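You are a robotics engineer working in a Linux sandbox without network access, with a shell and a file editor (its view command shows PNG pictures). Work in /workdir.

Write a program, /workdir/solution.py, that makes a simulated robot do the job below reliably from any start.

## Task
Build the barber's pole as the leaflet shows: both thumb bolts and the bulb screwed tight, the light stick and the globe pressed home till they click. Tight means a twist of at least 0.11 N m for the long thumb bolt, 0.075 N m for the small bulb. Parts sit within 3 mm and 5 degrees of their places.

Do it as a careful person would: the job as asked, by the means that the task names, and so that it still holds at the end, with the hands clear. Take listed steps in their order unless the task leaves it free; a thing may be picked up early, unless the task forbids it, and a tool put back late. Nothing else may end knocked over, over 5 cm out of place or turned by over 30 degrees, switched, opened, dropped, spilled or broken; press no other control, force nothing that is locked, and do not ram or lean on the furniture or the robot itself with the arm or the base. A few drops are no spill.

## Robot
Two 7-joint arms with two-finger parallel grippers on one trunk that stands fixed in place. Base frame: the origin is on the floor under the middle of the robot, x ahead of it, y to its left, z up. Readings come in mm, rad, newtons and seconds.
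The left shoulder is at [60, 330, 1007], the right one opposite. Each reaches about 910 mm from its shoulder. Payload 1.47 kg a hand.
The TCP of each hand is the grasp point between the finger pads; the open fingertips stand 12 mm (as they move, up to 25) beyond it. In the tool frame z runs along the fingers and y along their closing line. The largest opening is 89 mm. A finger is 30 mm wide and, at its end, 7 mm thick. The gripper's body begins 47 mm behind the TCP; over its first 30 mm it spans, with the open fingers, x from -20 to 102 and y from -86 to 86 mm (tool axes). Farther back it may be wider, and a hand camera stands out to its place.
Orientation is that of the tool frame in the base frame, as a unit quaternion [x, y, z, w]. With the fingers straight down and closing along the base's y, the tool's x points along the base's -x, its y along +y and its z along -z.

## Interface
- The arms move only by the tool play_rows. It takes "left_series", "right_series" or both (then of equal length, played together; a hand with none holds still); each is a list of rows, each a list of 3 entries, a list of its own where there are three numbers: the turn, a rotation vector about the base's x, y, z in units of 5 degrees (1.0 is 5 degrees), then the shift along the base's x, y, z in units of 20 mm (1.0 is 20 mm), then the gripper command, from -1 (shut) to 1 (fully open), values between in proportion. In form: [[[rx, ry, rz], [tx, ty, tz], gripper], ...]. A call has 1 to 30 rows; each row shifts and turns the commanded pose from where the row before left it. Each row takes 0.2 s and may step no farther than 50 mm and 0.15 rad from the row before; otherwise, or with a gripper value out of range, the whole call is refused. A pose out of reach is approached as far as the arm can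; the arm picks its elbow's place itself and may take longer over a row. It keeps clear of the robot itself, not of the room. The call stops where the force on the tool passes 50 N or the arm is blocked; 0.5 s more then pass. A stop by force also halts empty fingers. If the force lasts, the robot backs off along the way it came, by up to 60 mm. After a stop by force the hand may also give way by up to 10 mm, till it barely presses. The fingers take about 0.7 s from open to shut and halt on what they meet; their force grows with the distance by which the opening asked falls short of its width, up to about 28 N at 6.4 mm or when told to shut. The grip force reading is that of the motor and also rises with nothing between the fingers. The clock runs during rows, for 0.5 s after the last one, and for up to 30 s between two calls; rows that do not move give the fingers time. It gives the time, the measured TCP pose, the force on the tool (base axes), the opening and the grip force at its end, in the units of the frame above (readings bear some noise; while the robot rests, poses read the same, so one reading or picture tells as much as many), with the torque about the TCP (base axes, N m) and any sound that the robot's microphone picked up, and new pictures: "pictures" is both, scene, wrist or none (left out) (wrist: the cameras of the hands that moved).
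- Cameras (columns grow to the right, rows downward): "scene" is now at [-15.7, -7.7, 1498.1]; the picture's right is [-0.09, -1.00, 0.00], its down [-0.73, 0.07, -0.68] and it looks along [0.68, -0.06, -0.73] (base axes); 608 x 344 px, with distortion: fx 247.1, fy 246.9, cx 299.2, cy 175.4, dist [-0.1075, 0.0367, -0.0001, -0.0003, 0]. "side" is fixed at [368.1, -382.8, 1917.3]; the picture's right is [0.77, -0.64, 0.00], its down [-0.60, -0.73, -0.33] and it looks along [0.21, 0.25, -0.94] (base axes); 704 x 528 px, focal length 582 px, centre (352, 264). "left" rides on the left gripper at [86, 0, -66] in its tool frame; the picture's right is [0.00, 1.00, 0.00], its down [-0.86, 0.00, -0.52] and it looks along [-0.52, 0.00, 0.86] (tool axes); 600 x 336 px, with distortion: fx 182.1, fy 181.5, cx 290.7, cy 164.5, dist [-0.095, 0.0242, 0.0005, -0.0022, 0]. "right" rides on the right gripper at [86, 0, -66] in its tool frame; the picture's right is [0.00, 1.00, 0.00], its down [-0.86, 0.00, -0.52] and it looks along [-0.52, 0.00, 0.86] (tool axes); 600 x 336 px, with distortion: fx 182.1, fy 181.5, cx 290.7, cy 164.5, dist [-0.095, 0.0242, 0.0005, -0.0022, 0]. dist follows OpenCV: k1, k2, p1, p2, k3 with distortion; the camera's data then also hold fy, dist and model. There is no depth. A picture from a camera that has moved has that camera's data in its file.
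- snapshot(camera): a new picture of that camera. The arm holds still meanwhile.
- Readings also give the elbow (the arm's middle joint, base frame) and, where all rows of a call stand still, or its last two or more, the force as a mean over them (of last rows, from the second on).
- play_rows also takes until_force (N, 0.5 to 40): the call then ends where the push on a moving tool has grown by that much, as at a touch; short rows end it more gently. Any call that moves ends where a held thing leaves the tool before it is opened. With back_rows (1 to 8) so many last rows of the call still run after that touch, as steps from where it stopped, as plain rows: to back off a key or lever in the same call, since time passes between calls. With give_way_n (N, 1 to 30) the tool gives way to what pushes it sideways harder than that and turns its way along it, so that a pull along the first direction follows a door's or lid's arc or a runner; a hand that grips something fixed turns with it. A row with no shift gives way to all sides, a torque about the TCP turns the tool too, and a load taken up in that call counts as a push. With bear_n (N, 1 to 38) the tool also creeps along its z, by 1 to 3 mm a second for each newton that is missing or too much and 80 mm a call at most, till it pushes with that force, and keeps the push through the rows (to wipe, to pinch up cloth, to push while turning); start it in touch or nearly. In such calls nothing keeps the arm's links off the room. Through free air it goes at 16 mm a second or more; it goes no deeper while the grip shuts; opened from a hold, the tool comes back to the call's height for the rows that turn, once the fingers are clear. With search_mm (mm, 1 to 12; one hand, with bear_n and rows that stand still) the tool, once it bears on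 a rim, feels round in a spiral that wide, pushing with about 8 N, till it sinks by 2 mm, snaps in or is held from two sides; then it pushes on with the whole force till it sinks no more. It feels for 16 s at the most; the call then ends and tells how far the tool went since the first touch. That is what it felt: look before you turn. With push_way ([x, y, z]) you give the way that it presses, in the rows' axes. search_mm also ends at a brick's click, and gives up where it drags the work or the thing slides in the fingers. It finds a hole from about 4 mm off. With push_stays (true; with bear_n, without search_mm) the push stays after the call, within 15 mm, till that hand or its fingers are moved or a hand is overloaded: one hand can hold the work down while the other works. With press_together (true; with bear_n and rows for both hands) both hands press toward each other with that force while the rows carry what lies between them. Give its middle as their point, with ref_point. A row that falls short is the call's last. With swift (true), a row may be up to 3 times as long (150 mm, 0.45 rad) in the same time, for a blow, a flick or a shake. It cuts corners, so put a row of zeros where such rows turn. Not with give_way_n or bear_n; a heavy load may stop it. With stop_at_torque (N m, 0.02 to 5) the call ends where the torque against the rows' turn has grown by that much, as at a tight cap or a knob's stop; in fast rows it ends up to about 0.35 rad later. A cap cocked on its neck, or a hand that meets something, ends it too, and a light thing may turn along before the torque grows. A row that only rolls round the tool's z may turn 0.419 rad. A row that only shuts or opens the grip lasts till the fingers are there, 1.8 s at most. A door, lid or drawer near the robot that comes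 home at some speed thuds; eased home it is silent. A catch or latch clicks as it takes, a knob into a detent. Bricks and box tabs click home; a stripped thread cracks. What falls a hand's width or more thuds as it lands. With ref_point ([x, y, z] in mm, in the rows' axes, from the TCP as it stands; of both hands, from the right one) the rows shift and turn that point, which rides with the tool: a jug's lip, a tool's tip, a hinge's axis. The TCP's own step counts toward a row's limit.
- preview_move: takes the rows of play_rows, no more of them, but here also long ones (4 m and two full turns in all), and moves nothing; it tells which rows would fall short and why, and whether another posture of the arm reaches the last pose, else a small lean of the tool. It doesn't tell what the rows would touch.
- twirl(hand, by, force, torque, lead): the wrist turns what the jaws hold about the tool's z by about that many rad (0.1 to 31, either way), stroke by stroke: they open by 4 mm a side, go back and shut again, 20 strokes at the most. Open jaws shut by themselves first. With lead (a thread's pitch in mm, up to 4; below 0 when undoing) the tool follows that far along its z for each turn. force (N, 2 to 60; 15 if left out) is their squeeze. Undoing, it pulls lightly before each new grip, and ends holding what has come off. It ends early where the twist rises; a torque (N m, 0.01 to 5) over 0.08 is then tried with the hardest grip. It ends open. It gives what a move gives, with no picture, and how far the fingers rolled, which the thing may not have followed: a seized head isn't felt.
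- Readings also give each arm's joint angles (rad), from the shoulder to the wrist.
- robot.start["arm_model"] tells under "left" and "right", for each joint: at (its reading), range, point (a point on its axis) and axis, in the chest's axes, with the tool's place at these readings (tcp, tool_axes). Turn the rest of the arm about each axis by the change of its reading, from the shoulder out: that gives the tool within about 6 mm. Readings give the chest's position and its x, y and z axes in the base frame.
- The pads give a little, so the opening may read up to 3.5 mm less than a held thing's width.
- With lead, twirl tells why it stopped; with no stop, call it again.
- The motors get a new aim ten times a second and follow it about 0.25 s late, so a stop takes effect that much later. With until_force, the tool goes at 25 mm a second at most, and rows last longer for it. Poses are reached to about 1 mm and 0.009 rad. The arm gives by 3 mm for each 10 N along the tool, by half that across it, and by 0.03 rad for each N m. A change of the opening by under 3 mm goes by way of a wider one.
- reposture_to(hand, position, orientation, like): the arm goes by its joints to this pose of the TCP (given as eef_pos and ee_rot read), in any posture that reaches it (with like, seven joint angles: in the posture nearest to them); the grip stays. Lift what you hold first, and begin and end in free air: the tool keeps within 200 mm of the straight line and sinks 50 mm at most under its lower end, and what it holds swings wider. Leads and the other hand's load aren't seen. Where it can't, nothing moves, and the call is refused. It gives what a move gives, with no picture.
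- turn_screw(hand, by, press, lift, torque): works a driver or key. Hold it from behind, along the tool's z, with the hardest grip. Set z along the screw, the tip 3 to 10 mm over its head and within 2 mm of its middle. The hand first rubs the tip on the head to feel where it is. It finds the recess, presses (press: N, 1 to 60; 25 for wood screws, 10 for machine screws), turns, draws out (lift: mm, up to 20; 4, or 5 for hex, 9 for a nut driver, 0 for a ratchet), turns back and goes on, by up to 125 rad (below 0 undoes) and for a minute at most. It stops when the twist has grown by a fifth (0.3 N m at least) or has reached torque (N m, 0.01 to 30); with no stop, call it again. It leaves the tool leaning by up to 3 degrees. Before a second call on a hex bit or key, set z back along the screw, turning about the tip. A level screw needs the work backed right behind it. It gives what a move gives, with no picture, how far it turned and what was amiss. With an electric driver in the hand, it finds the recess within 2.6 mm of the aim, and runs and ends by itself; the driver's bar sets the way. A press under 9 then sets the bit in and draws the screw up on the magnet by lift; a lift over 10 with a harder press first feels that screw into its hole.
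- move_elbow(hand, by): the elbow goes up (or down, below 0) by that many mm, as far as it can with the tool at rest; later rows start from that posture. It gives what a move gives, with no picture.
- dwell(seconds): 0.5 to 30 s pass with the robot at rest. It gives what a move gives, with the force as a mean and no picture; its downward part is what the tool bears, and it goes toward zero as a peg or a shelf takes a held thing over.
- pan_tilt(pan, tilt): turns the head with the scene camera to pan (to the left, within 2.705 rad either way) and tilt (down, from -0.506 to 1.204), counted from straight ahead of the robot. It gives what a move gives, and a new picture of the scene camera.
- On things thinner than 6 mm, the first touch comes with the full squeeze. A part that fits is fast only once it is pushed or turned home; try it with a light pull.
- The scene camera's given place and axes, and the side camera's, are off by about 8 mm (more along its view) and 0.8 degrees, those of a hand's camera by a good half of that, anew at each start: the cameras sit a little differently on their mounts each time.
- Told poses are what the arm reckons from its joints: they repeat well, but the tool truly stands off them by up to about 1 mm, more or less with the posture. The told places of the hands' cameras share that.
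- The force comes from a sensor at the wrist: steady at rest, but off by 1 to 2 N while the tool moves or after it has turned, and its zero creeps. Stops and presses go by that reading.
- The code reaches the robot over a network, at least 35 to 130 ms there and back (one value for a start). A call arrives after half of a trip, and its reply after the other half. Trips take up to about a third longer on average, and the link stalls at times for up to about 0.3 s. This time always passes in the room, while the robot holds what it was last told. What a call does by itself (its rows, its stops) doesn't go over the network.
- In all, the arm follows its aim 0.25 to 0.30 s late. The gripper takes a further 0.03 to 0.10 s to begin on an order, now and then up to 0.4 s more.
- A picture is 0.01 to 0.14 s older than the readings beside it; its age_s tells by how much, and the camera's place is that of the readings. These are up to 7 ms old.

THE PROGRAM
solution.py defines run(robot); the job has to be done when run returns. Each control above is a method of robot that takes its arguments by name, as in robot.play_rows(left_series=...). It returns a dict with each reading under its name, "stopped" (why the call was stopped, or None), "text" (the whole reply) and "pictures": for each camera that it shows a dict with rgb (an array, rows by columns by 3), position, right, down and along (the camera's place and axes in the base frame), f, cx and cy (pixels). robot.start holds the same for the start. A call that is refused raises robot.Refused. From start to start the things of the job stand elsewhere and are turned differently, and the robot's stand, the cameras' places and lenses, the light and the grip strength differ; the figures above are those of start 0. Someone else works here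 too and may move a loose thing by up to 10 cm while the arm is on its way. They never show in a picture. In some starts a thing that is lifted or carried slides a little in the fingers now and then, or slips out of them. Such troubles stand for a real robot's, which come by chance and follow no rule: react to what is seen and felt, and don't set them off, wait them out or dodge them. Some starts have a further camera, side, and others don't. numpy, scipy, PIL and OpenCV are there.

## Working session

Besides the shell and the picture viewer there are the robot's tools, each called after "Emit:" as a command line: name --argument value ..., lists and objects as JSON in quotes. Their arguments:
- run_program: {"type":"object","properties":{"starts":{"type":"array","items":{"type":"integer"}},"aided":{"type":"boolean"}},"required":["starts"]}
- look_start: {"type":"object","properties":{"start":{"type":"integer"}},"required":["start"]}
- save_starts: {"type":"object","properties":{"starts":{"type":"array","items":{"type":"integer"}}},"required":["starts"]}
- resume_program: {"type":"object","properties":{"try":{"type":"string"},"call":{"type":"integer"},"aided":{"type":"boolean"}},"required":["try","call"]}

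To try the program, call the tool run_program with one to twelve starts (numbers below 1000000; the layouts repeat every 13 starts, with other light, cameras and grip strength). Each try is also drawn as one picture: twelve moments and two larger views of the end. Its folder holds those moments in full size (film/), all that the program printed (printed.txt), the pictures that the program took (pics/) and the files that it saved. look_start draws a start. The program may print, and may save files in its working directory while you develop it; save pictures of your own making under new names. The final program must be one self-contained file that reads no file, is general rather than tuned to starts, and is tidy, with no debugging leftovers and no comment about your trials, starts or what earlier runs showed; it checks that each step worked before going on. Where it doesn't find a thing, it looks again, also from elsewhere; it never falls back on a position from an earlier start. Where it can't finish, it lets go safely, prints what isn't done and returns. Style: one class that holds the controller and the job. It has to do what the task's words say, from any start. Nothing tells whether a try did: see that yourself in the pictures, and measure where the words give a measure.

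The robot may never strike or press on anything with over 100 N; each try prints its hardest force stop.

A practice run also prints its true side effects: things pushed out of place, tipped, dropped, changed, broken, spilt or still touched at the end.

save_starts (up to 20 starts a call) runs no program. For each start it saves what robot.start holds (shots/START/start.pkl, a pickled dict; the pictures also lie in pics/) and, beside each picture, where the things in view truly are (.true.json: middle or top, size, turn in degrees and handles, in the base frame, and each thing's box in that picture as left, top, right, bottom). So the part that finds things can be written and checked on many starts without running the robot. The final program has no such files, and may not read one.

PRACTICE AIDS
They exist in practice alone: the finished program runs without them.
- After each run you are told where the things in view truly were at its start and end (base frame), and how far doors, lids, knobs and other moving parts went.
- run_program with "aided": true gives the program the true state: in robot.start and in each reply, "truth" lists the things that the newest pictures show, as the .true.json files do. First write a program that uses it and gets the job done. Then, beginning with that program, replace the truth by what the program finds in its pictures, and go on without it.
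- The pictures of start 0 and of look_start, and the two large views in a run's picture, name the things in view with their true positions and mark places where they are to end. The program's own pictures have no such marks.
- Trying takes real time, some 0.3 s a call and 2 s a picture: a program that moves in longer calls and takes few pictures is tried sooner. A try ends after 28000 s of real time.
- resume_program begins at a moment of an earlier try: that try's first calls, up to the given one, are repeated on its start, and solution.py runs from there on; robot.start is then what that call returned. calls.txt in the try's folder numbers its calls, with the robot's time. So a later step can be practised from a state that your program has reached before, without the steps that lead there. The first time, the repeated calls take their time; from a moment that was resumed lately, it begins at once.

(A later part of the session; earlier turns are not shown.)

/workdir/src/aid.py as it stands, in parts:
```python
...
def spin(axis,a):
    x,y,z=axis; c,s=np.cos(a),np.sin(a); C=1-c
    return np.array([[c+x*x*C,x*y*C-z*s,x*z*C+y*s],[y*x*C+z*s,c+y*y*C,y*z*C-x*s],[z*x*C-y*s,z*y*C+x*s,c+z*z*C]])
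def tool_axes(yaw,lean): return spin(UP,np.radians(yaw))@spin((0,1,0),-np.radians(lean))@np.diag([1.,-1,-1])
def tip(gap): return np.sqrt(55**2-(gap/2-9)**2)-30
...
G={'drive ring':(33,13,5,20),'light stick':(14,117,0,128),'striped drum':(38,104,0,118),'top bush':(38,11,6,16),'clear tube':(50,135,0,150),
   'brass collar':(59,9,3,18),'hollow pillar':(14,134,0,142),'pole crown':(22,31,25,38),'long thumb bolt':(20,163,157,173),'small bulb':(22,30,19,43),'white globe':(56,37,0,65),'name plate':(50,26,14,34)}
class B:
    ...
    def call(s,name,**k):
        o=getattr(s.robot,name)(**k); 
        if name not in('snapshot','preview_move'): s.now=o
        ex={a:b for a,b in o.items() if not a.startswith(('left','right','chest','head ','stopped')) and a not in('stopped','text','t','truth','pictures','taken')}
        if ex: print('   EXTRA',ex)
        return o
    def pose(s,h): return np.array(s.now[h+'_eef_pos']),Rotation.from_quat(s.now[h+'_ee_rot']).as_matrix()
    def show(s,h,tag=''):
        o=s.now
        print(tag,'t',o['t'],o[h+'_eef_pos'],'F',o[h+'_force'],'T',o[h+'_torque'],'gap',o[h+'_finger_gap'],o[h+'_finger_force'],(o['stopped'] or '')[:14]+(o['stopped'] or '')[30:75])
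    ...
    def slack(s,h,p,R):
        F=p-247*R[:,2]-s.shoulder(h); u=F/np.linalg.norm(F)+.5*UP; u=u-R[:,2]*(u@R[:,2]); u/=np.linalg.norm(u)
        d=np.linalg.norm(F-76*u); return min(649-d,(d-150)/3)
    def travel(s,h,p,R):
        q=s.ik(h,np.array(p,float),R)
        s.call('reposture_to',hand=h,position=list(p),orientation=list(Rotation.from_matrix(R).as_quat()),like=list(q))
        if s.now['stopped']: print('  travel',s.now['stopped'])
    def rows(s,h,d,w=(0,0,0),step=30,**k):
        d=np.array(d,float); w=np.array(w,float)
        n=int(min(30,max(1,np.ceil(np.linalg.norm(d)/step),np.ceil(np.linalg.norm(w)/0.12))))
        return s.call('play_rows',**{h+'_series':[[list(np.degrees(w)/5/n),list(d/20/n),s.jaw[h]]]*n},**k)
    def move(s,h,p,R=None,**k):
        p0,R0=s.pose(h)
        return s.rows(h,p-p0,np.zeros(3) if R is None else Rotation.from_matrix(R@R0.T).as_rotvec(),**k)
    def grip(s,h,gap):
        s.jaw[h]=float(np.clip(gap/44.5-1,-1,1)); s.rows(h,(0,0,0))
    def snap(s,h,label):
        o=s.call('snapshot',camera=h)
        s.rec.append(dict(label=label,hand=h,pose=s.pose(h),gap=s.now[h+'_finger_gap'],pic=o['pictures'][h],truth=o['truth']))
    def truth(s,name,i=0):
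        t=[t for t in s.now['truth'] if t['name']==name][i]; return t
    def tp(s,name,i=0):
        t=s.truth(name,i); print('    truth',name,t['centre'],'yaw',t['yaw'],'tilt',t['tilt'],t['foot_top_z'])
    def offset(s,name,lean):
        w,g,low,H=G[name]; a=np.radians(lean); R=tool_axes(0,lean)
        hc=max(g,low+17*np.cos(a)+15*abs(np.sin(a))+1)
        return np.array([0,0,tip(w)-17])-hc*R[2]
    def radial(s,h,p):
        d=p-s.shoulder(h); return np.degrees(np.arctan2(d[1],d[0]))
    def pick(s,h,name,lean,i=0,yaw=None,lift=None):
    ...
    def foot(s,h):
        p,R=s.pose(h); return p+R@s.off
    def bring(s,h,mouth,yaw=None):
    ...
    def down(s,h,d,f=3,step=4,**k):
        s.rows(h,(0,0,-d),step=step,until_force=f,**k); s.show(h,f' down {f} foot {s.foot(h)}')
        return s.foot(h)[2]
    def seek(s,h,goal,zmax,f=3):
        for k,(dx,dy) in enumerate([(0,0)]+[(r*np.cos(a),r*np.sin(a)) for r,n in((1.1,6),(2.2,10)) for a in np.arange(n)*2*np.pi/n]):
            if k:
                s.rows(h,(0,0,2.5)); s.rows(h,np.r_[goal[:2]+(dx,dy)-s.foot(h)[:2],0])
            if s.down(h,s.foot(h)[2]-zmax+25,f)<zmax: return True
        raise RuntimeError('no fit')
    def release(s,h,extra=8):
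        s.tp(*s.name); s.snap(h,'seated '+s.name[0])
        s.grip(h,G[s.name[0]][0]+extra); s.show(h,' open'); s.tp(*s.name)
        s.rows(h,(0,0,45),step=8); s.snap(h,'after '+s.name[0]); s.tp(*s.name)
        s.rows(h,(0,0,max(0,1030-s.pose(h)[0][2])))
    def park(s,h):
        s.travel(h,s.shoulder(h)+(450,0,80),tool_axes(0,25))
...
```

```bash
cd /workdir && cat > j4.py <<'EOF'
import time
T0=time.time()
def ref(b,h): return list(np.r_[(b.foot(h)-b.pose(h)[0])[:2],0])
def yaw(b,h): R=b.pose(h)[1]; return np.degrees(np.arctan2(R[0,1],-R[1,1]))
def state(b,h,name,i,tag):
    t=b.truth(name,i); c=b.truth('brass collar'); o=b.now
    print(tag,f"w{time.time()-T0:.0f} t",o['t'],'F',o[h+'_force'],'Tz',o[h+'_torque'][2],'gap',o[h+'_finger_gap'],t['centre'],t['yaw'],t['tilt'],'col',c['centre'][:2],c['yaw'],'foot',b.foot(h).round(1),'yaw',yaw(b,h).round(1),(o['stopped'] or '')[:17])
def screw(b,h,X,lean,name,i,n,tq,top,half=55,held=False):
    rad=b.radial(h,X); w=G[name][0]; b.lean=lean; b.name=(name,i)
    if not held:
        b.off=b.offset(name,lean)
        t=b.truth(name,i); X=np.r_[X[:2],t['foot_top_z'][0]]
        R=tool_axes(rad+half,lean); b.move(h,X-R@b.off,R); b.rows(h,(X-b.foot(h))*.6)
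    for k in range(n):
        b.grip(h,0); assert b.now[h+'_finger_gap']>w-4
        a=rad-half-yaw(b,h); m=int(np.ceil(abs(a)/8.5))
        b.call('play_rows',**{h+'_series':[[[0,0,a/5/m],[0,0,0],-1]]*m},ref_point=ref(b,h),stop_at_torque=tq,give_way_n=1); state(b,h,name,i,k)
        if b.now['stopped']:
            for j in range(6):
                b.rows(h,(0,0,0),(0,0,-np.radians(2)),ref_point=ref(b,h),give_way_n=1); state(b,h,name,i,'   inc')
                if b.now[h+'_torque'][2]>top: break
            done=b.now[h+'_torque'][2]>top*.8
        else: done=False
        if done: b.grip(h,w+7); state(b,h,name,i,'   open'); break
        b.jaw[h]=(w+7)/44.5-1
        a=rad+half-yaw(b,h); m=int(np.ceil(abs(a)/17))
        b.call('play_rows',**{h+'_series':[[[0,0,0],[0,0,0],b.jaw[h]]]+[[[0,0,a/5/m],[0,0,0],b.jaw[h]]]*m},ref_point=ref(b,h),swift=True); state(b,h,name,i,'  back')
    b.rows(h,(0,0,50)); b.tp(name,i); b.snap(h,'after '+name)
def job(b):
    C=np.array([703,3.5,0.]); L,R='left','right'; n='long thumb bolt'; X=np.array([703,48.5,0])
    b.rows(R,(0,0,50))
    G[n]=(20,160,0,173)
    b.pick(R,n,30,1,lift=975); b.bring(R,X+936*UP,10); b.seek(R,X,925); b.down(R,100,2.5)
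    b.grip(R,27); b.tp(n,1); b.rows(R,(0,0,60)); b.park(R)
    G[n]=(20,163,160,173)
    b.travel(L,X+1010*UP,tool_axes(b.radial(L,X),25)); b.snap(L,'above bolt'); b.grip(L,30)
    X=np.r_[b.truth('pole crown')['centre'][:2],0]+(-1,45,0)
    b.move(L,X+980*UP,tool_axes(b.radial(L,X)+55,25))
    screw(b,L,X,25,n,1,20,0.1,0.18)
    b.park(L); b.tp('pole crown'); b.tp('pole base')
    n='small bulb'; C=np.r_[b.truth('pole crown')['centre'][:2],0]
    b.pick(R,n,28,lift=990); b.bring(R,C+958*UP); b.seek(R,C,955); b.tp(n); b.snap(R,'seated bulb')
    screw(b,R,C,28,n,0,20,0.07,0.115,held=True)
    n='white globe'; C=np.r_[b.truth('pole crown')['centre'][:2],0]
    b.pick(R,n,30,lift=1010); b.bring(R,C+b.truth('small bulb')['foot_top_z'][1]*UP); b.down(R,60)
    for f in (6,10,15,22): b.down(R,15,f,step=1); b.tp(n)
    b.release(R); b.park(R)
EOF
cat src/aid.py j4.py > solution.py
```

```text
(no output)
```

Emit:
resume_program --try "010_start5" --call 454 --aided true

```text
start 5: the program crashed; ended at 691 s after 69 calls; force stops 0; side effects: bp bolt1 is still touched; picture: runs/011_start5/film.png
truly, at the start (base frame, mm): drive ring middle [649.0, -129.0, 750.0], turned -35.0 degrees; striped drum middle [538.0, 166.0, 799.0], turned -66.0 degrees; top bush middle [554.0, 321.0, 748.0], turned -30.0 degrees; clear tube middle [807.0, 436.0, 815.0], turned 110.0 degrees; brass collar middle [632.0, 332.0, 749.0], turned 94.0 degrees; hollow pillar middle [739.0, -300.0, 820.0], turned -80.0 degrees; hollow pillar middle [749.0, -351.0, 820.0], turned -80.0 degrees; pole crown middle [670.0, 188.0, 759.0], turned 147.0 degrees; name plate middle [660.0, -229.0, 766.0], turned -80.0 degrees; light stick middle [686.0, -363.0, 813.0],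 turned -80.0 degrees; long thumb bolt middle [721.0, -198.0, 835.0], turned -80.0 degrees; long thumb bolt middle [730.0, -249.0, 835.0], turned -80.0 degrees; small bulb middle [559.0, -34.0, 761.0], turned -8.0 degrees; white globe middle [862.0, -90.0, 772.0], turned 129.0 degrees; pole base middle [700.0, 10.0, 769.0], turned -90.0 degrees
truly, at the end (base frame, mm): drive ring middle [705.0, 12.0, 793.0], turned -14.0 degrees; striped drum middle [705.0, 12.0, 847.0], turned -65.0 degrees; top bush middle [705.0, 12.0, 908.0], turned -43.0 degrees; clear tube middle [705.0, 12.0, 851.0], turned 87.0 degrees; brass collar middle [704.0, 12.0, 785.0], turned 81.0 degrees; hollow pillar middle [714.0, -32.0, 855.0], turned -71.0 degrees; hollow pillar middle [695.0, 56.0, 855.0], turned -58.0 degrees; pole crown middle [705.0, 12.0, 939.0], turned 102.0 degrees; name plate middle [660.0, -229.0, 766.0], turned -80.0 degrees; long thumb bolt middle [714.0, -32.0, 865.0], turned -99.0 degrees; long thumb bolt middle [695.0, 56.0, 866.0], turned 24.0 degrees; small bulb middle [559.0, -34.0, 761.0], turned -8.0 degrees; white globe middle [862.0, -90.0, 772.0], turned 129.0 degrees; pole base middle [704.0, 12.0, 769.0], turned -78.0 degrees; pole leaflet middle [990.0, 225.0, 873.0], turned -98.0 degrees; pole parts stand middle [702.0, -280.0, 774.0], turned -80.0 degrees
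2.0, 868.0] -31.0 0 col [704.0, 8.0] 78.0 foot [694.5  50.7 784.9] yaw -80.1 
  back w577 t 646.3 F [0.5, -0.6, 0.3] Tz 0.02 gap 26.8 [697.0, 52.0, 868.0] -30.0 0 col [704.0, 8.0] 78.0 foot [694.4  51.  786. ] yaw 31.3 
6 w585 t 650.5 F [0.9, 3.7, 0.9] Tz -0.02 gap 20.0 [697.0, 53.0, 868.0] -146.0 0 col [705.0, 10.0] 79.0 foot [695.1  56.5 786.1] yaw -83.7 
  back w589 t 653.7 F [0.1, -0.1, -0.3] Tz 0.0 gap 26.8 [697.0, 54.0, 868.0] -138.0 0 col [705.0, 10.0] 79.0 foot [694.5  51.7 787.5] yaw 30.9 
7 w598 t 657.9 F [3.8, 0.7, 1.3] Tz -0.01 gap 19.5 [696.0, 54.0, 867.0] 113.0 0 col [704.0, 10.0] 79.0 foot [696.   58.7 787. ] yaw -78.7 
  back w602 t 661.4 F [0.0, 0.5, 0.3] Tz -0.01 gap 26.5 [696.0, 54.0, 867.0] 114.0 0 col [704.0, 10.0] 79.0 foot [694.5  55.7 787.3] yaw 31.3 
8 w611 t 665.8 F [0.8, 1.1, 1.7] Tz 0.0 gap 19.5 [696.0, 55.0, 867.0] 0.0 0 col [704.0, 11.0] 80.0 foot [695.3  55.7 786.5] yaw -78.9 
  back w614 t 668.5 F [0.0, -0.1, -0.1] Tz 0.0 gap 26.5 [696.0, 55.0, 867.0] 0.0 0 col [704.0, 11.0] 80.0 foot [695.   54.1 787.6] yaw 31.3 
9 w621 t 672.6 F [0.3, 0.7, 1.7] Tz -0.04 gap 20.0 [696.0, 55.0, 867.0] -110.0 0 col [704.0, 11.0] 80.0 foot [694.6  55.9 787.4] yaw -79.0 
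  back w624 t 675.4 F [0.0, 0.0, 0.0] Tz 0.0 gap 26.8 [696.0, 55.0, 867.0] -111.0 0 col [704.0, 11.0] 80.0 foot [694.8  55.3 788.4] yaw 31.2 
10 w632 t 679.5 F [-1.3, -1.2, 0.0] Tz -0.02 gap 19.5 [695.0, 55.0, 866.0] 141.0 0 col [704.0, 11.0] 80.0 foot [692.7  53.8 788.1] yaw -79.4 
  back w633 t 681.9 F [0.1, -0.1, 0.6] Tz -0.01 gap 26.8 [695.0, 55.0, 866.0] 141.0 0 col [704.0, 11.0] 80.0 foot [694.2  53.7 789.7] yaw 31.0 
11 w642 t 686.1 F [0.0, 3.9, 2.5] Tz 0.0 gap 19.2 [695.0, 55.0, 867.0] 23.0 0 col [704.0, 12.0] 81.0 foot [693.5  60.3 789.5] yaw -84.4 
  back w645 t 689.5 F [-0.1, 0.0, 0.1] Tz 0.0 gap 26.8 [695.0, 56.0, 866.0] 24.0 0 col [704.0, 12.0] 81.0 foot [694.9  54.4 790.2] yaw 30.8 
Traceback (most recent call last):
  File "solution.py", line 121, in run
    try: job(b)
         ~~~^^^
  File "solution.py", line 161, in job
    screw(b,L,X,25,n,1,20,0.1,0.18)
    ~~~~~^^^^^^^^^^^^^^^^^^^^^^^^^^
  File "solution.py", line 137, in screw
    b.grip(h,0); assert b.now[h+'_finger_gap']>w-4
                        ^^^^^^^^^^^^^^^^^^^^^^^^^^
AssertionError
```

```bash
cd /workdir; head -c 5500 runs/011_start5/printed.txt
```

```text
PICK long thumb bolt [ 727.03 -248.48  915.92] 6.967321941086368 113.35863960616565
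 at t 575.5 [727.1, -248.1, 915.3] F [0.0, 0.2, 0.0] T [-0.03, 0.02, -0.01] gap 41.5 0.1 
 shut t 576.8 [727.2, -248.3, 916.2] F [0.2, 0.0, 1.4] T [-0.02, 0.02, 0.0] gap 19.5 28.3 
    truth long thumb bolt [731.0, -248.0, 835.0] yaw -79.0 tilt 1 [749.0, 922.0]
 lifted t 579.2 [726.6, -248.7, 986.4] F [0.1, 0.0, -0.9] T [-0.01, 0.02, -0.01] gap 19.5 28.0 
    truth long thumb bolt [731.0, -249.0, 905.0] yaw -79.0 tilt 1 [819.0, 992.0]
 up t 581.0 [726.7, -249.0, 1141.1] F [-0.1, 0.0, -1.3] T [-0.02, -0.02, 0.0] gap 19.5 28.2 
    truth long thumb bolt [731.0, -249.0, 1060.0] yaw -79.0 tilt 1 [973.0, 1147.0]
    truth long thumb bolt [705.0, 48.0, 1027.0] yaw -75.0 tilt 1 [940.0, 1113.0]
 down 3 foot [702.55  47.72 922.88] t 589.5 [699.6, 47.1, 1090.1] F [0.1, -0.1, -0.9] T [-0.04, -0.04, -0.01] gap 19.5 28.2 stopped in row the force on the tool changed by as much as 
 down 2.5 foot [702.7   47.83 923.39] t 590.6 [699.4, 47.5, 1090.6] F [0.3, -0.4, -0.3] T [-0.07, -0.07, 0.0] gap 19.5 28.0 stopped in row the force on the tool changed by as much as 
   EXTRA {'heard': 'thud'}
    truth long thumb bolt [700.0, 46.0, 870.0] yaw -62.0 tilt 1 [783.0, 957.0]
0 w508 t 608.0 F [-1.6, -3.1, 1.2] Tz -0.03 gap 20.0 [700.0, 46.0, 870.0] -175.0 1 col [703.0, 1.0] 75.0 foot [699.5  43.6 783.3] yaw -79.0 
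  back w511 t 611.1 F [0.4, 0.3, -0.5] Tz 0.0 gap 26.8 [700.0, 46.0, 869.0] 159.0 1 col [703.0, 1.0] 75.0 foot [700.3  45.7 783.4] yaw 31.7 
1 w521 t 615.3 F [0.7, 1.5, 1.4] Tz 0.02 gap 19.5 [700.0, 48.0, 869.0] 48.0 0 col [703.0, 3.0] 74.0 foot [697.9  51.7 783.5] yaw -79.0 
  back w527 t 619.0 F [0.3, -0.1, 0.3] Tz 0.0 gap 26.8 [700.0, 48.0, 869.0] 54.0 0 col [703.0, 3.0] 74.0 foot [698.4  50.2 782.8] yaw 31.5 
2 w537 t 623.2 F [0.4, 1.7, 1.7] Tz -0.01 gap 19.5 [699.0, 49.0, 869.0] -60.0 0 col [704.0, 5.0] 75.0 foot [697.6  51.6 782.7] yaw -79.0 
  back w540 t 625.6 F [0.5, -0.3, 0.0] Tz 0.04 gap 26.5 [699.0, 49.0, 869.0] -60.0 0 col [704.0, 5.0] 75.0 foot [697.7  49.6 784.1] yaw 31.4 
3 w549 t 629.8 F [-0.2, 1.8, 1.7] Tz -0.02 gap 20.0 [698.0, 50.0, 869.0] -170.0 0 col [704.0, 5.0] 76.0 foot [696.   51.4 783.2] yaw -78.4 
  back w552 t 632.3 F [0.1, -0.3, -0.3] Tz 0.01 gap 26.8 [698.0, 50.0, 869.0] -170.0 0 col [704.0, 5.0] 76.0 foot [695.9  50.5 784.2] yaw 30.9 
4 w562 t 636.6 F [1.1, 1.4, 1.6] Tz -0.02 gap 19.5 [698.0, 51.0, 868.0] 82.0 0 col [704.0, 7.0] 77.0 foot [695.8  53.7 784.2] yaw -78.6 
  back w565 t 639.1 F [0.1, 0.2, -0.1] Tz -0.01 gap 26.5 [698.0, 51.0, 868.0] 83.0 0 col [704.0, 7.0] 77.0 foot [696.2  52.2 785.2] yaw 31.1 
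5 w575 t 643.4 F [-3.1, -1.2, -0.1] Tz 0.01 gap 19.5 [697.0, 52.0, 868.0] -31.0 0 col [704.0, 8.0] 78.0 foot [694.5  50.7 784.9] yaw -80.1 
  back w577 t 646.3 F [0.5, -0.6, 0.3] Tz 0.02 gap 26.8 [697.0, 52.0, 868.0] -30.0 0 col [704.0, 8.0] 78.0 foot [694.4  51.  786. ] yaw 31.3 
6 w585 t 650.5 F [0.9, 3.7, 0.9] Tz -0.02 gap 20.0 [697.0, 53.0, 868.0] -146.0 0 col [705.0, 10.0] 79.0 foot [695.1  56.5 786.1] yaw -83.7 
  back w589 t 653.7 F [0.1, -0.1, -0.3] Tz 0.0 gap 26.8 [697.0, 54.0, 868.0] -138.0 0 col [705.0, 10.0] 79.0 foot [694.5  51.7 787.5] yaw 30.9 
7 w598 t 657.9 F [3.8, 0.7, 1.3] Tz -0.01 gap 19.5 [696.0, 54.0, 867.0] 113.0 0 col [704.0, 10.0] 79.0 foot [696.   58.7 787. ] yaw -78.7 
  back w602 t 661.4 F [0.0, 0.5, 0.3] Tz -0.01 gap 26.5 [696.0, 54.0, 867.0] 114.0 0 col [704.0, 10.0] 79.0 foot [694.5  55.7 787.3] yaw 31.3 
8 w611 t 665.8 F [0.8, 1.1, 1.7] Tz 0.0 gap 19.5 [696.0, 55.0, 867.0] 0.0 0 col [704.0, 11.0] 80.0 foot [695.3  55.7 786.5] yaw -78.9 
  back w614 t 668.5 F [0.0, -0.1, -0.1] Tz 0.0 gap 26.5 [696.0, 55.0, 867.0] 0.0 0 col [704.0, 11.0] 80.0 foot [695.   54.1 787.6] yaw 31.3 
9 w621 t 672.6 F [0.3, 0.7, 1.7] Tz -0.04 gap 20.0 [696.0, 55.0, 867.0] -110.0 0 col [704.0, 11.0] 80.0 foot [694.6  55.9 787.4] yaw -79.0 
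  back w624 t 675.4 F [0.0, 0.0, 0.0] Tz 0.0 gap 26.8 [696.0, 55.0, 867.0] -111.0 0 col [704.0, 11.0] 80.0 foot [694.8  55.3 788.4] yaw 31.2 
10 w632 t 679.5 F [-1.3, -1.2, 0.0] Tz -0.02 gap 19.5 [695.0, 55.0, 866.0] 141.0 0 col [704.0, 11.0] 80.0 foot [692.7  53.8 788.1] yaw -79.4 
  back w633 t 681.9 F [0.1, -0.1, 0.6] Tz -0.01 gap 26.8 [695.0, 55.0, 866.0] 141.0 0 col [704.0, 11.0] 80.0 foot [694.2  53.7 789.7] yaw 31.0 
11 w642 t 686.1 F [0.0, 3.9, 2.5] Tz 0.0 gap 19.2 [695.0, 55.0, 867.0] 23.0 0 col [704.0, 12.0] 81.0 foot [693.5  60.3 789.5] yaw -84.4 
  back w645 t 689.5 F [-0.1, 0.0, 0.1] Tz 0.0 gap 26.8 [695.0, 56.0, 866.0] 24.0 0 col [704.0, 12.0] 81.0 foot [694.9  54.4 790.2] yaw 30.8 
Traceback (most recent call last):
  File "solution.py", line 121, in run
    try: job(b)
         ~~~^^^
  File "solution.py", line 161, in job
    screw(b,L,X,25,n,1,20,0.1,0.18)
    ~~~~~^^^^^^^^^^^^^^^^^^^^^^^^^^
  File "solution.py", line 137, in screw
    b.grip(h,0); assert b.now[h+'_finger_gap']>w-4
                        ^^^^^^^^^^^^^^^^^^^^^^^^^^
AssertionError
```

```bash
cd /workdir && cat > j5.py <<'EOF'
import time
T0=time.time()
def yaw(b,h): R=b.pose(h)[1]; return np.degrees(np.arctan2(R[0,1],-R[1,1]))
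def state(b,h,name,i,tag):
    t=b.truth(name,i); c=b.truth('brass collar'); o=b.now
    print(tag,f"w{time.time()-T0:.0f} t",o['t'],'F',o[h+'_force'],'T',o[h+'_torque'],'gap',o[h+'_finger_gap'],o[h+'_finger_force'],t['centre'],t['yaw'],t['tilt'],'col',c['centre'][:2],c['yaw'],'tcp',o[h+'_eef_pos'],'j7',o[h+'_joint angles'][6],(o['stopped'] or '')[:17])
def least(b,h,p,s=10):
    return next(l for l in np.arange(0,30,.5) if b.slack(h,p,tool_axes(b.radial(h,p),l))>s)
def roll(b,h,a,step=.41,**k):
    z=b.pose(h)[1][:,2]; m=int(np.ceil(abs(a)/step))
    return b.call('play_rows',**{h+'_series':[[list(z*np.degrees(a)/5/m),[0,0,0],b.jaw[h]]]*m},**k)
def job(b):
    L,R='left','right'; n='long thumb bolt'; X=np.array([702,48,0])
    b.rows(R,(0,0,50))
    G[n]=(20,160,0,173)
    b.pick(R,n,30,1,lift=975); b.bring(R,X+936*UP,10); b.seek(R,X,925)
    for k in range(4):
        z=b.foot(R)[2]
        if z<803: break
        b.down(R,min(z-800,110),4,give_way_n=1)
    b.grip(R,27); b.tp(n,1); b.rows(R,(0,0,60)); b.park(R)
    t=b.truth(n,1); X=np.r_[t['centre'][:2],0]; p=X+(945+tip(20))*UP; lean=least(b,L,p+10*UP); A=tool_axes(b.radial(L,X),lean); p=X+951*UP-A[:,2]*(tip(20)-6); print('lean',lean,p)
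    b.travel(L,X+1010*UP,tool_axes(b.radial(L,X),25)); b.snap(L,'above bolt'); b.grip(L,30)
    b.move(L,p+20*UP,A); b.move(L,p,A); state(b,L,n,1,'at'); b.snap(L,'at bolt')
    for k in range(3):
        b.jaw[L]=18.5/44.5-1; b.call('play_rows',left_series=[[[0,0,0],[0,0,0],b.jaw[L]]]*4,give_way_n=1); state(b,L,n,1,'cen')
        b.grip(L,28); roll(b,L,1.57*(-1)**k); state(b,L,n,1,'  op')
    for k in range(2):
        o=b.call('twirl',hand=L,by=5,force=5,lead=1); state(b,L,n,1,'twirl'); print(o['text'][:300])
EOF
cat src/aid.py j5.py > solution.py
```

```text
(no output)
```

Emit:
resume_program --try "010_start5" --call 454 --aided true

```text
start 5: the program ran to its end; ended at 676 s after 46 calls; force stops 0; side effects: none; picture: runs/012_start5/film.png
truly, at the start (base frame, mm): drive ring middle [649.0, -129.0, 750.0], turned -35.0 degrees; striped drum middle [538.0, 166.0, 799.0], turned -66.0 degrees; top bush middle [554.0, 321.0, 748.0], turned -30.0 degrees; clear tube middle [807.0, 436.0, 815.0], turned 110.0 degrees; brass collar middle [632.0, 332.0, 749.0], turned 94.0 degrees; hollow pillar middle [739.0, -300.0, 820.0], turned -80.0 degrees; hollow pillar middle [749.0, -351.0, 820.0], turned -80.0 degrees; pole crown middle [670.0, 188.0, 759.0], turned 147.0 degrees; name plate middle [660.0, -229.0, 766.0], turned -80.0 degrees; light stick middle [686.0, -363.0, 813.0], turned -80.0 degrees; long thumb bolt middle [721.0, -198.0, 835.0], turned -80.0 degrees; long thumb bolt middle [730.0, -249.0, 835.0], turned -80.0 degrees; small bulb middle [559.0, -34.0, 761.0], turned -8.0 degrees; white globe middle [862.0, -90.0, 772.0], turned 129.0 degrees; pole base middle [700.0, 10.0, 769.0], turned -90.0 degrees
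truly, at the end (base frame, mm): drive ring middle [704.0, 2.0, 793.0], turned -21.0 degrees; striped drum middle [704.0, 2.0, 847.0], turned -72.0 degrees; top bush middle [704.0, 2.0, 908.0], turned -50.0 degrees; clear tube middle [704.0, 2.0, 851.0], turned 80.0 degrees; brass collar middle [704.0, 2.0, 785.0], turned 74.0 degrees; hollow pillar middle [708.0, -42.0, 855.0], turned -78.0 degrees; hollow pillar middle [699.0, 47.0, 855.0], turned -65.0 degrees; pole crown middle [704.0, 2.0, 939.0], turned 95.0 degrees; name plate middle [660.0, -229.0, 766.0], turned -80.0 degrees; long thumb bolt middle [708.0, -43.0, 865.0], turned -106.0 degrees; long thumb bolt middle [700.0, 47.0, 868.0], turned 40.0 degrees; small bulb middle [559.0, -34.0, 761.0], turned -8.0 degrees; white globe middle [862.0, -90.0, 772.0], turned 129.0 degrees; pole base middle [704.0, 2.0, 769.0], turned -85.0 degrees; pole leaflet middle [990.0, 225.0, 873.0], turned -98.0 degrees; pole parts stand middle [702.0, -280.0, 774.0], turned -80.0 degrees
.1] T [-0.05, 0.01, 0.01] gap 19.5 27.9 stopped in row the force on the tool changed by as much as 
 down 4 foot [701.07  47.01 844.78] t 598.6 [697.6, 46.4, 1011.0] F [-0.3, -0.4, -1.9] T [0.03, -0.04, 0.01] gap 19.5 27.9 stopped in row the force on the tool changed by as much as 
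    truth long thumb bolt [700.0, 45.0, 869.0] yaw -65.0 tilt 1 [783.0, 956.0]
lean 5.5 [698.34  45.74 969.9 ]
at w37 t 609.5 F [0.1, 0.5, -0.8] T [-0.1, 0.02, -0.01] gap 30.0 0.1 [700.0, 45.0, 869.0] -65.0 1 col [703.0, 1.0] 75.0 tcp [698.1, 45.7, 970.9] j7 0.009 
cen w40 t 611.1 F [0.5, 0.9, -0.1] T [0.06, 0.02, 0.0] gap 19.5 3.0 [700.0, 46.0, 870.0] -67.0 1 col [703.0, 1.0] 75.0 tcp [698.1, 46.6, 970.2] j7 0.007 
  op w42 t 613.7 F [1.1, -3.4, 4.1] T [0.57, 0.25, 0.03] gap 28.5 0.0 [700.0, 46.0, 870.0] -68.0 1 col [703.0, 1.0] 75.0 tcp [697.9, 46.6, 969.9] j7 -1.492 
cen w45 t 615.3 F [-2.3, 1.4, 0.3] T [0.05, 0.04, -0.01] gap 20.0 4.7 [700.0, 47.0, 869.0] -69.0 0 col [704.0, 2.0] 74.0 tcp [697.6, 47.3, 969.6] j7 -1.492 
  op w46 t 617.7 F [-1.2, 3.0, -4.3] T [-0.51, -0.28, -0.03] gap 27.5 0.0 [700.0, 47.0, 869.0] -69.0 0 col [704.0, 2.0] 74.0 tcp [698.3, 47.1, 969.1] j7 0.009 
cen w49 t 619.3 F [0.5, 0.9, -0.2] T [0.01, 0.0, 0.0] gap 19.2 0.7 [700.0, 47.0, 869.0] -69.0 0 col [704.0, 2.0] 74.0 tcp [698.4, 47.4, 969.9] j7 0.009 
  op w51 t 622.0 F [1.3, -3.0, 4.2] T [0.5, 0.27, 0.02] gap 28.5 0.0 [700.0, 47.0, 869.0] -69.0 0 col [704.0, 2.0] 74.0 tcp [697.6, 46.7, 969.9] j7 -1.491 
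   EXTRA {'fingers rolled': 4.992, 'strokes': 3}
twirl w80 t 648.4 F [0.0, -0.3, 0.5] T [0.05, 0.02, 0.01] gap 30.5 0.2 [700.0, 47.0, 869.0] 5.0 0 col [704.0, 2.0] 74.0 tcp [698.0, 47.7, 969.8] j7 -0.248 
t: 648.4
left_eef_pos: [698.0, 47.7, 969.8]
left_ee_rot: [0.941, -0.336, 0.047, 0.005]
left_force: [0.0, -0.3, 0.5]
left_mean force: [0.25, -0.35, 0.29]
left_torque: [0.05, 0.02, 0.01]
left_finger_gap: 30.5
left_finger_force: 0.2
left_joint angles: [0.377, 0.819, 0.082, 0.864, -0.059, 1.367, -0.248]
   EXTRA {'fingers rolled': 4.992, 'strokes': 5}
twirl w112 t 675.6 F [2.2, -4.8, 6.4] T [0.83, 0.44, 0.02] gap 30.0 0.0 [700.0, 47.0, 868.0] 40.0 0 col [704.0, 2.0] 74.0 tcp [698.6, 47.2, 969.6] j7 -2.025 
t: 675.6
left_eef_pos: [698.6, 47.2, 969.6]
left_ee_rot: [-0.293, 0.955, -0.031, 0.032]
left_force: [2.2, -4.8, 6.4]
left_mean force: [1.69, -4.94, 6.57]
left_torque: [0.83, 0.44, 0.02]
left_finger_gap: 30.0
left_finger_force: 0.0
left_joint angles: [0.248, 0.859, 0.372, 0.827, -0.284, 1.403, -2.025
```

```bash
cd /workdir; tail -n +8 runs/012_start5/printed.txt | head -c 3000
```

```text
    truth long thumb bolt [732.0, -248.0, 1062.0] yaw -79.0 tilt 1 [975.0, 1149.0]
    truth long thumb bolt [702.0, 48.0, 1026.0] yaw -76.0 tilt 1 [939.0, 1112.0]
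 down 3 foot [702.47  47.03 923.41] t 590.7 [697.6, 46.7, 1089.6] F [0.3, -1.4, 0.4] T [-0.2, -0.07, 0.0] gap 19.5 27.3 stopped in row the force on the tool changed by as much as 
 down 4 foot [702.41  47.87 921.82] t 591.7 [697.6, 46.9, 1088.0] F [0.5, -0.8, -1.5] T [-0.16, -0.02, -0.01] gap 19.5 27.8 stopped in row the force on the tool changed by as much as 
 down 4 foot [700.89  46.79 862.18] t 595.7 [697.4, 46.5, 1028.4] F [-0.8, -1.3, -1.1] T [-0.15, 0.09, 0.01] gap 19.5 27.6 stopped in row: the force on the tool changed by as much as
 down 4 foot [701.09  46.79 864.58] t 596.8 [697.6, 46.5, 1030.8] F [-0.7, -0.9, -0.1] T [-0.05, 0.01, 0.01] gap 19.5 27.9 stopped in row the force on the tool changed by as much as 
 down 4 foot [701.07  47.01 844.78] t 598.6 [697.6, 46.4, 1011.0] F [-0.3, -0.4, -1.9] T [0.03, -0.04, 0.01] gap 19.5 27.9 stopped in row the force on the tool changed by as much as 
    truth long thumb bolt [700.0, 45.0, 869.0] yaw -65.0 tilt 1 [783.0, 956.0]
lean 5.5 [698.34  45.74 969.9 ]
at w37 t 609.5 F [0.1, 0.5, -0.8] T [-0.1, 0.02, -0.01] gap 30.0 0.1 [700.0, 45.0, 869.0] -65.0 1 col [703.0, 1.0] 75.0 tcp [698.1, 45.7, 970.9] j7 0.009 
cen w40 t 611.1 F [0.5, 0.9, -0.1] T [0.06, 0.02, 0.0] gap 19.5 3.0 [700.0, 46.0, 870.0] -67.0 1 col [703.0, 1.0] 75.0 tcp [698.1, 46.6, 970.2] j7 0.007 
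  op w42 t 613.7 F [1.1, -3.4, 4.1] T [0.57, 0.25, 0.03] gap 28.5 0.0 [700.0, 46.0, 870.0] -68.0 1 col [703.0, 1.0] 75.0 tcp [697.9, 46.6, 969.9] j7 -1.492 
cen w45 t 615.3 F [-2.3, 1.4, 0.3] T [0.05, 0.04, -0.01] gap 20.0 4.7 [700.0, 47.0, 869.0] -69.0 0 col [704.0, 2.0] 74.0 tcp [697.6, 47.3, 969.6] j7 -1.492 
  op w46 t 617.7 F [-1.2, 3.0, -4.3] T [-0.51, -0.28, -0.03] gap 27.5 0.0 [700.0, 47.0, 869.0] -69.0 0 col [704.0, 2.0] 74.0 tcp [698.3, 47.1, 969.1] j7 0.009 
cen w49 t 619.3 F [0.5, 0.9, -0.2] T [0.01, 0.0, 0.0] gap 19.2 0.7 [700.0, 47.0, 869.0] -69.0 0 col [704.0, 2.0] 74.0 tcp [698.4, 47.4, 969.9] j7 0.009 
  op w51 t 622.0 F [1.3, -3.0, 4.2] T [0.5, 0.27, 0.02] gap 28.5 0.0 [700.0, 47.0, 869.0] -69.0 0 col [704.0, 2.0] 74.0 tcp [697.6, 46.7, 969.9] j7 -1.491 
   EXTRA {'fingers rolled': 4.992, 'strokes': 3}
twirl w80 t 648.4 F [0.0, -0.3, 0.5] T [0.05, 0.02, 0.01] gap 30.5 0.2 [700.0, 47.0, 869.0] 5.0 0 col [704.0, 2.0] 74.0 tcp [698.0, 47.7, 969.8] j7 -0.248 
t: 648.4
left_eef_pos: [698.0, 47.7, 969.8]
left_ee_rot: [0.941, -0.336, 0.047, 0.005]
left_force: [0.0, -0.3, 0.5]
left_mean force: [0.25, -0.35, 0.29]
left_torque: [0.05, 0.02, 0.01]
left_finger_gap: 30.5
left_finger_force: 0.2
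left_joint angles: [0.377, 0.819, 0.082, 0.864, -0.059, 1.367, -0.248]
   EXTRA {'fingers rolled': 4.992, 'strokes': 5}
twirl w112 t 675.6 F [2.2, -4.8, 6.4] T [0.83, 0.44, 0.02] gap 30.0 0.0 [700.0, 47.0, 868.0] 40.0 0 col [704.0, 2.0] 74.0 tcp [698.6, 47.2, 969.6] j7 -2.025 
t: 675.
```

```bash
cd /workdir && cat > j6.py <<'EOF'
import time
T0=time.time()
def yaw(b,h): R=b.pose(h)[1]; return np.degrees(np.arctan2(R[0,1],-R[1,1]))
def state(b,h,name,i,tag):
    t=b.truth(name,i); c=b.truth('brass collar'); o=b.now
    print(tag,f"w{time.time()-T0:.0f} t",o['t'],'F',o[h+'_force'],'T',o[h+'_torque'],'gap',o[h+'_finger_gap'],o[h+'_finger_force'],t['centre'],t['yaw'],t['tilt'],'col',c['centre'][:2],c['yaw'],'tcp',o[h+'_eef_pos'],'j7',o[h+'_joint angles'][6],(o['stopped'] or '')[:17])
def least(b,h,p,s=10):
    return next(l for l in np.arange(0,30,.5) if b.slack(h,p,tool_axes(b.radial(h,p),l))>s)
def roll(b,h,a,step=.41,pre=0,**k):
    z=b.pose(h)[1][:,2]; m=int(np.ceil(abs(a)/step))
    return b.call('play_rows',**{h+'_series':[[[0,0,0],[0,0,0],b.jaw[h]]]*pre+[[list(z*np.degrees(a)/5/m),[0,0,0],b.jaw[h]]]*m},**k)
def screw(b,h,n,i,z,w,tq,incs):
    t=b.truth(n,i); X=np.r_[t['centre'][:2],0]; p=X+(z+tip(w))*UP; lean=least(b,h,p+10*UP); A=tool_axes(b.radial(h,X),lean); p=X+(z+6)*UP-A[:,2]*(tip(w)-6); print('lean',lean,p)
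    b.travel(h,X+(z+65)*UP,tool_axes(b.radial(h,X),25)); b.snap(h,'above set '+n); b.grip(h,w+10)
    b.move(h,p+20*UP,A); b.move(h,p,A); state(b,h,n,i,'at'); b.snap(h,'at set '+n)
    for a in (-1.57,-.83):
        b.jaw[h]=(w-2.5)/44.5-1; b.call('play_rows',**{h+'_series':[[[0,0,0],[0,0,0],b.jaw[h]]]*4},give_way_n=1); state(b,h,n,i,'cen')
        b.jaw[h]=(w+8)/44.5-1; roll(b,h,a,pre=1); state(b,h,n,i,'  op')
    for k in range(9):
        b.jaw[h]=(w-3)/44.5-1; roll(b,h,4.8,pre=1,stop_at_torque=tq); state(b,h,n,i,k)
        b.jaw[h]=(w+8)/44.5-1
        if b.now['stopped']: break
        roll(b,h,-4.8,pre=1); state(b,h,n,i,' back')
    a=Rotation.from_matrix(b.pose(h)[1].T@A).as_rotvec()[2]
    roll(b,h,a-.3,pre=1); b.grip(h,0); state(b,h,n,i,' hard')
    for k in range(incs):
        b.rows(h,(0,0,0),(0,0,-np.radians(3))); state(b,h,n,i,'   inc')
    b.grip(h,w+8); state(b,h,n,i,'open'); b.rows(h,(0,0,25)); b.move(h,X+(z+75)*UP,tool_axes(b.radial(h,X),25)); b.snap(h,'after '+n)
def job(b):
    L,R='left','right'; n='long thumb bolt'; X=np.array([701,48,0])
    b.rows(R,(0,0,50))
    G[n]=(20,160,0,173)
    b.pick(R,n,30,1,lift=975); b.bring(R,X+936*UP,10); b.seek(R,X,925); b.grip(R,18)
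    for k in range(6):
        z=b.foot(R)[2]
        if z<803: break
        b.down(R,min(z-800,110),4,give_way_n=1); b.tp(n,1)
    b.grip(R,27); b.tp(n,1); b.rows(R,(0,0,60)); b.park(R)
    screw(b,L,n,1,944,20,.06,5)
    b.park(L); b.tp('pole crown'); b.tp('pole base')
    n='small bulb'; C=np.r_[b.truth('pole crown')['centre'][:2],0]
    b.pick(R,n,28,lift=990); b.bring(R,C+958*UP); b.seek(R,C,955); b.release(R)
    screw(b,R,n,0,b.truth(n)['foot_top_z'][1]-24,22,.05,8)
    n='white globe'; C=np.r_[b.truth('pole crown')['centre'][:2],0]
    b.pick(R,n,30,lift=1010); b.bring(R,C+b.truth('small bulb')['foot_top_z'][1]*UP); b.down(R,60); b.tp(n)
    for f in (6,10,15,22): b.down(R,15,f,step=1); b.tp(n)
    b.release(R); b.park(R)
    n='name plate'; t=b.truth(n); foot=np.r_[t['centre'][:2],749]; A=tool_axes(t['yaw']+270,-22); b.off=b.offset(n,-22); p=foot-A@b.off; b.name=(n,0)
    b.travel(R,foot+(0,0,110),tool_axes(t['yaw']+90,30)); b.snap(R,'look plate')
    b.travel(R,p+200*UP,A); print(b.now['right_joint angles']); b.grip(R,70); b.move(R,p+50*UP,A); b.snap(R,'above '+n); b.move(R,p+12*UP,A); b.move(R,p,step=5,until_force=3); b.show(R,'at'); b.grip(R,0); b.show(R,'shut'); b.tp(n); b.snap(R,'shut '+n)
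    b.rows(R,(0,0,40),step=8); b.rows(R,(0,0,80)); b.tp(n)
    t=b.truth('pole base'); f=spin(UP,np.radians(t['yaw']-90))[:,0]; S=np.r_[t['centre'][:2],0]+46*f; A=tool_axes(t['yaw']+270,-22); print(S)
    b.move(R,S+860*UP+60*f-A@b.off,A); b.move(R,S+810*UP+30*f-A@b.off,A); b.snap(R,'back '+n); b.move(R,S+800*UP-A@b.off,A,until_force=3); b.show(R,'over'); b.snap(R,'over '+n); b.tp(n)
    b.seek(R,S,780); b.tp(n); b.down(R,10,6); b.tp(n); b.grip(R,60); b.tp(n); b.rows(R,40*f+40*UP); b.snap(R,'after '+n)
EOF
cat src/aid.py j6.py > solution.py
```

```text
(no output)
```

Emit:
resume_program --try "010_start5" --call 454 --aided true

```text
start 5: the program crashed; ended at 636 s after 55 calls; force stops 0; side effects: none; picture: runs/013_start5/film.png
truly, at the start (base frame, mm): drive ring middle [649.0, -129.0, 750.0], turned -35.0 degrees; striped drum middle [538.0, 166.0, 799.0], turned -66.0 degrees; top bush middle [554.0, 321.0, 748.0], turned -30.0 degrees; clear tube middle [807.0, 436.0, 815.0], turned 110.0 degrees; brass collar middle [632.0, 332.0, 749.0], turned 94.0 degrees; hollow pillar middle [739.0, -300.0, 820.0], turned -80.0 degrees; hollow pillar middle [749.0, -351.0, 820.0], turned -80.0 degrees; pole crown middle [670.0, 188.0, 759.0], turned 147.0 degrees; name plate middle [660.0, -229.0, 766.0], turned -80.0 degrees; light stick middle [686.0, -363.0, 813.0], turned -80.0 degrees; long thumb bolt middle [721.0, -198.0, 835.0], turned -80.0 degrees; long thumb bolt middle [730.0, -249.0, 835.0], turned -80.0 degrees; small bulb middle [559.0, -34.0, 761.0], turned -8.0 degrees; white globe middle [862.0, -90.0, 772.0], turned 129.0 degrees; pole base middle [700.0, 10.0, 769.0], turned -90.0 degrees
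truly, at the end (base frame, mm): striped drum middle [703.0, 1.0, 847.0], turned -71.0 degrees; top bush middle [703.0, 1.0, 908.0], turned -49.0 degrees; clear tube middle [704.0, 1.0, 851.0], turned 81.0 degrees; brass collar middle [703.0, 1.0, 785.0], turned 75.0 degrees; hollow pillar middle [708.0, -43.0, 855.0], turned -77.0 degrees; hollow pillar middle [698.0, 46.0, 855.0], turned -64.0 degrees; pole crown middle [704.0, 1.0, 939.0], turned 96.0 degrees; name plate middle [660.0, -229.0, 766.0], turned -80.0 degrees; long thumb bolt middle [708.0, -43.0, 865.0], turned -105.0 degrees; long thumb bolt middle [698.0, 46.0, 869.0], turned -113.0 degrees; small bulb middle [559.0, -34.0, 761.0], turned -8.0 degrees; white globe middle [862.0, -90.0, 772.0], turned 129.0 degrees; pop screen middle [660.0, 546.0, 824.0], turned -90.0 degrees; pole parts stand middle [702.0, -280.0, 774.0], turned -80.0 degrees; square post middle [690.0, 604.0, 819.0], turned -90.0 degrees; microphone capsule middle [608.0, 606.0, 766.0], turned -90.0 degrees
cen w43 t 618.9 F [0.7, -0.1, 0.2] T [-0.02, 0.05, 0.01] gap 20.0 6.8 [698.0, 46.0, 869.0] -65.0 0 col [703.0, 1.0] 75.0 tcp [696.4, 46.5, 967.9] j7 1.515 
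  op w44 t 620.7 F [0.9, -2.2, 2.8] T [0.4, 0.18, -0.01] gap 27.5 0.1 [698.0, 46.0, 869.0] -65.0 0 col [703.0, 1.0] 75.0 tcp [696.5, 46.3, 969.1] j7 2.311 
0 w46 t 622.5 F [0.0, 1.1, -2.1] T [-0.26, -0.1, 0.01] gap 20.5 8.5 [698.0, 46.0, 869.0] -98.0 0 col [703.0, 1.0] 75.0 tcp [696.7, 46.7, 968.6] j7 1.775 stopped in row 4 
 hard w49 t 625.6 F [-1.3, 5.0, -4.2] T [-0.58, -0.24, -0.02] gap 20.0 27.4 [698.0, 46.0, 869.0] -98.0 0 col [703.0, 1.0] 75.0 tcp [696.9, 46.8, 968.9] j7 0.295 
   inc w50 t 626.4 F [-0.8, 4.2, -4.3] T [-0.55, -0.23, 0.0] gap 20.0 27.4 [698.0, 46.0, 869.0] -101.0 0 col [703.0, 1.0] 75.0 tcp [696.7, 46.9, 968.8] j7 0.243 
   inc w51 t 627.1 F [-1.1, 3.6, -4.2] T [-0.55, -0.24, 0.0] gap 20.0 27.4 [698.0, 46.0, 869.0] -104.0 0 col [703.0, 1.0] 75.0 tcp [696.7, 46.9, 968.8] j7 0.192 
   inc w52 t 627.9 F [-1.4, 3.5, -4.3] T [-0.58, -0.25, 0.02] gap 20.0 27.3 [698.0, 46.0, 869.0] -107.0 0 col [703.0, 1.0] 75.0 tcp [696.8, 47.0, 968.8] j7 0.138 
   inc w54 t 628.7 F [-1.0, 3.5, -4.0] T [-0.56, -0.22, 0.01] gap 20.0 27.5 [698.0, 46.0, 869.0] -110.0 0 col [703.0, 1.0] 75.0 tcp [696.8, 47.1, 968.8] j7 0.091 
   inc w55 t 629.5 F [-0.9, 3.3, -4.3] T [-0.55, -0.19, 0.01] gap 20.0 27.8 [698.0, 46.0, 869.0] -113.0 0 col [703.0, 1.0] 75.0 tcp [696.9, 47.1, 968.7] j7 0.035 
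open w56 t 630.5 F [-1.2, 3.1, -4.1] T [-0.56, -0.23, 0.01] gap 28.0 0.0 [698.0, 46.0, 869.0] -113.0 0 col [703.0, 1.0] 75.0 tcp [696.8, 47.1, 968.7] j7 0.035 
    truth pole crown [704.0, 1.0, 939.0] yaw 96.0 tilt 0 [920.0, 958.0]
Traceback (most recent call last):
  File "solution.py", line 121, in run
    try: job(b)
         ~~~^^^
  File "solution.py", line 162, in job
    b.park(L); b.tp('pole crown'); b.tp('pole base')
                                   ~~~~^^^^^^^^^^^^^
  File "solution.py", line 71, in tp
    t=s.truth(name,i); print('    truth',name,t['centre'],'yaw',t['yaw'],'tilt',t['tilt'],t['foot_top_z'])
  File "solution.py", line 69, in truth
    t=[t for t in s.now['truth'] if t['name']==name][i]; return t
      ~~~~~~~~~~~~~~~~~~~~~~~~~~~~~~~~~~~~~~~~~~~~~~^^^
IndexError: list index out of range
```

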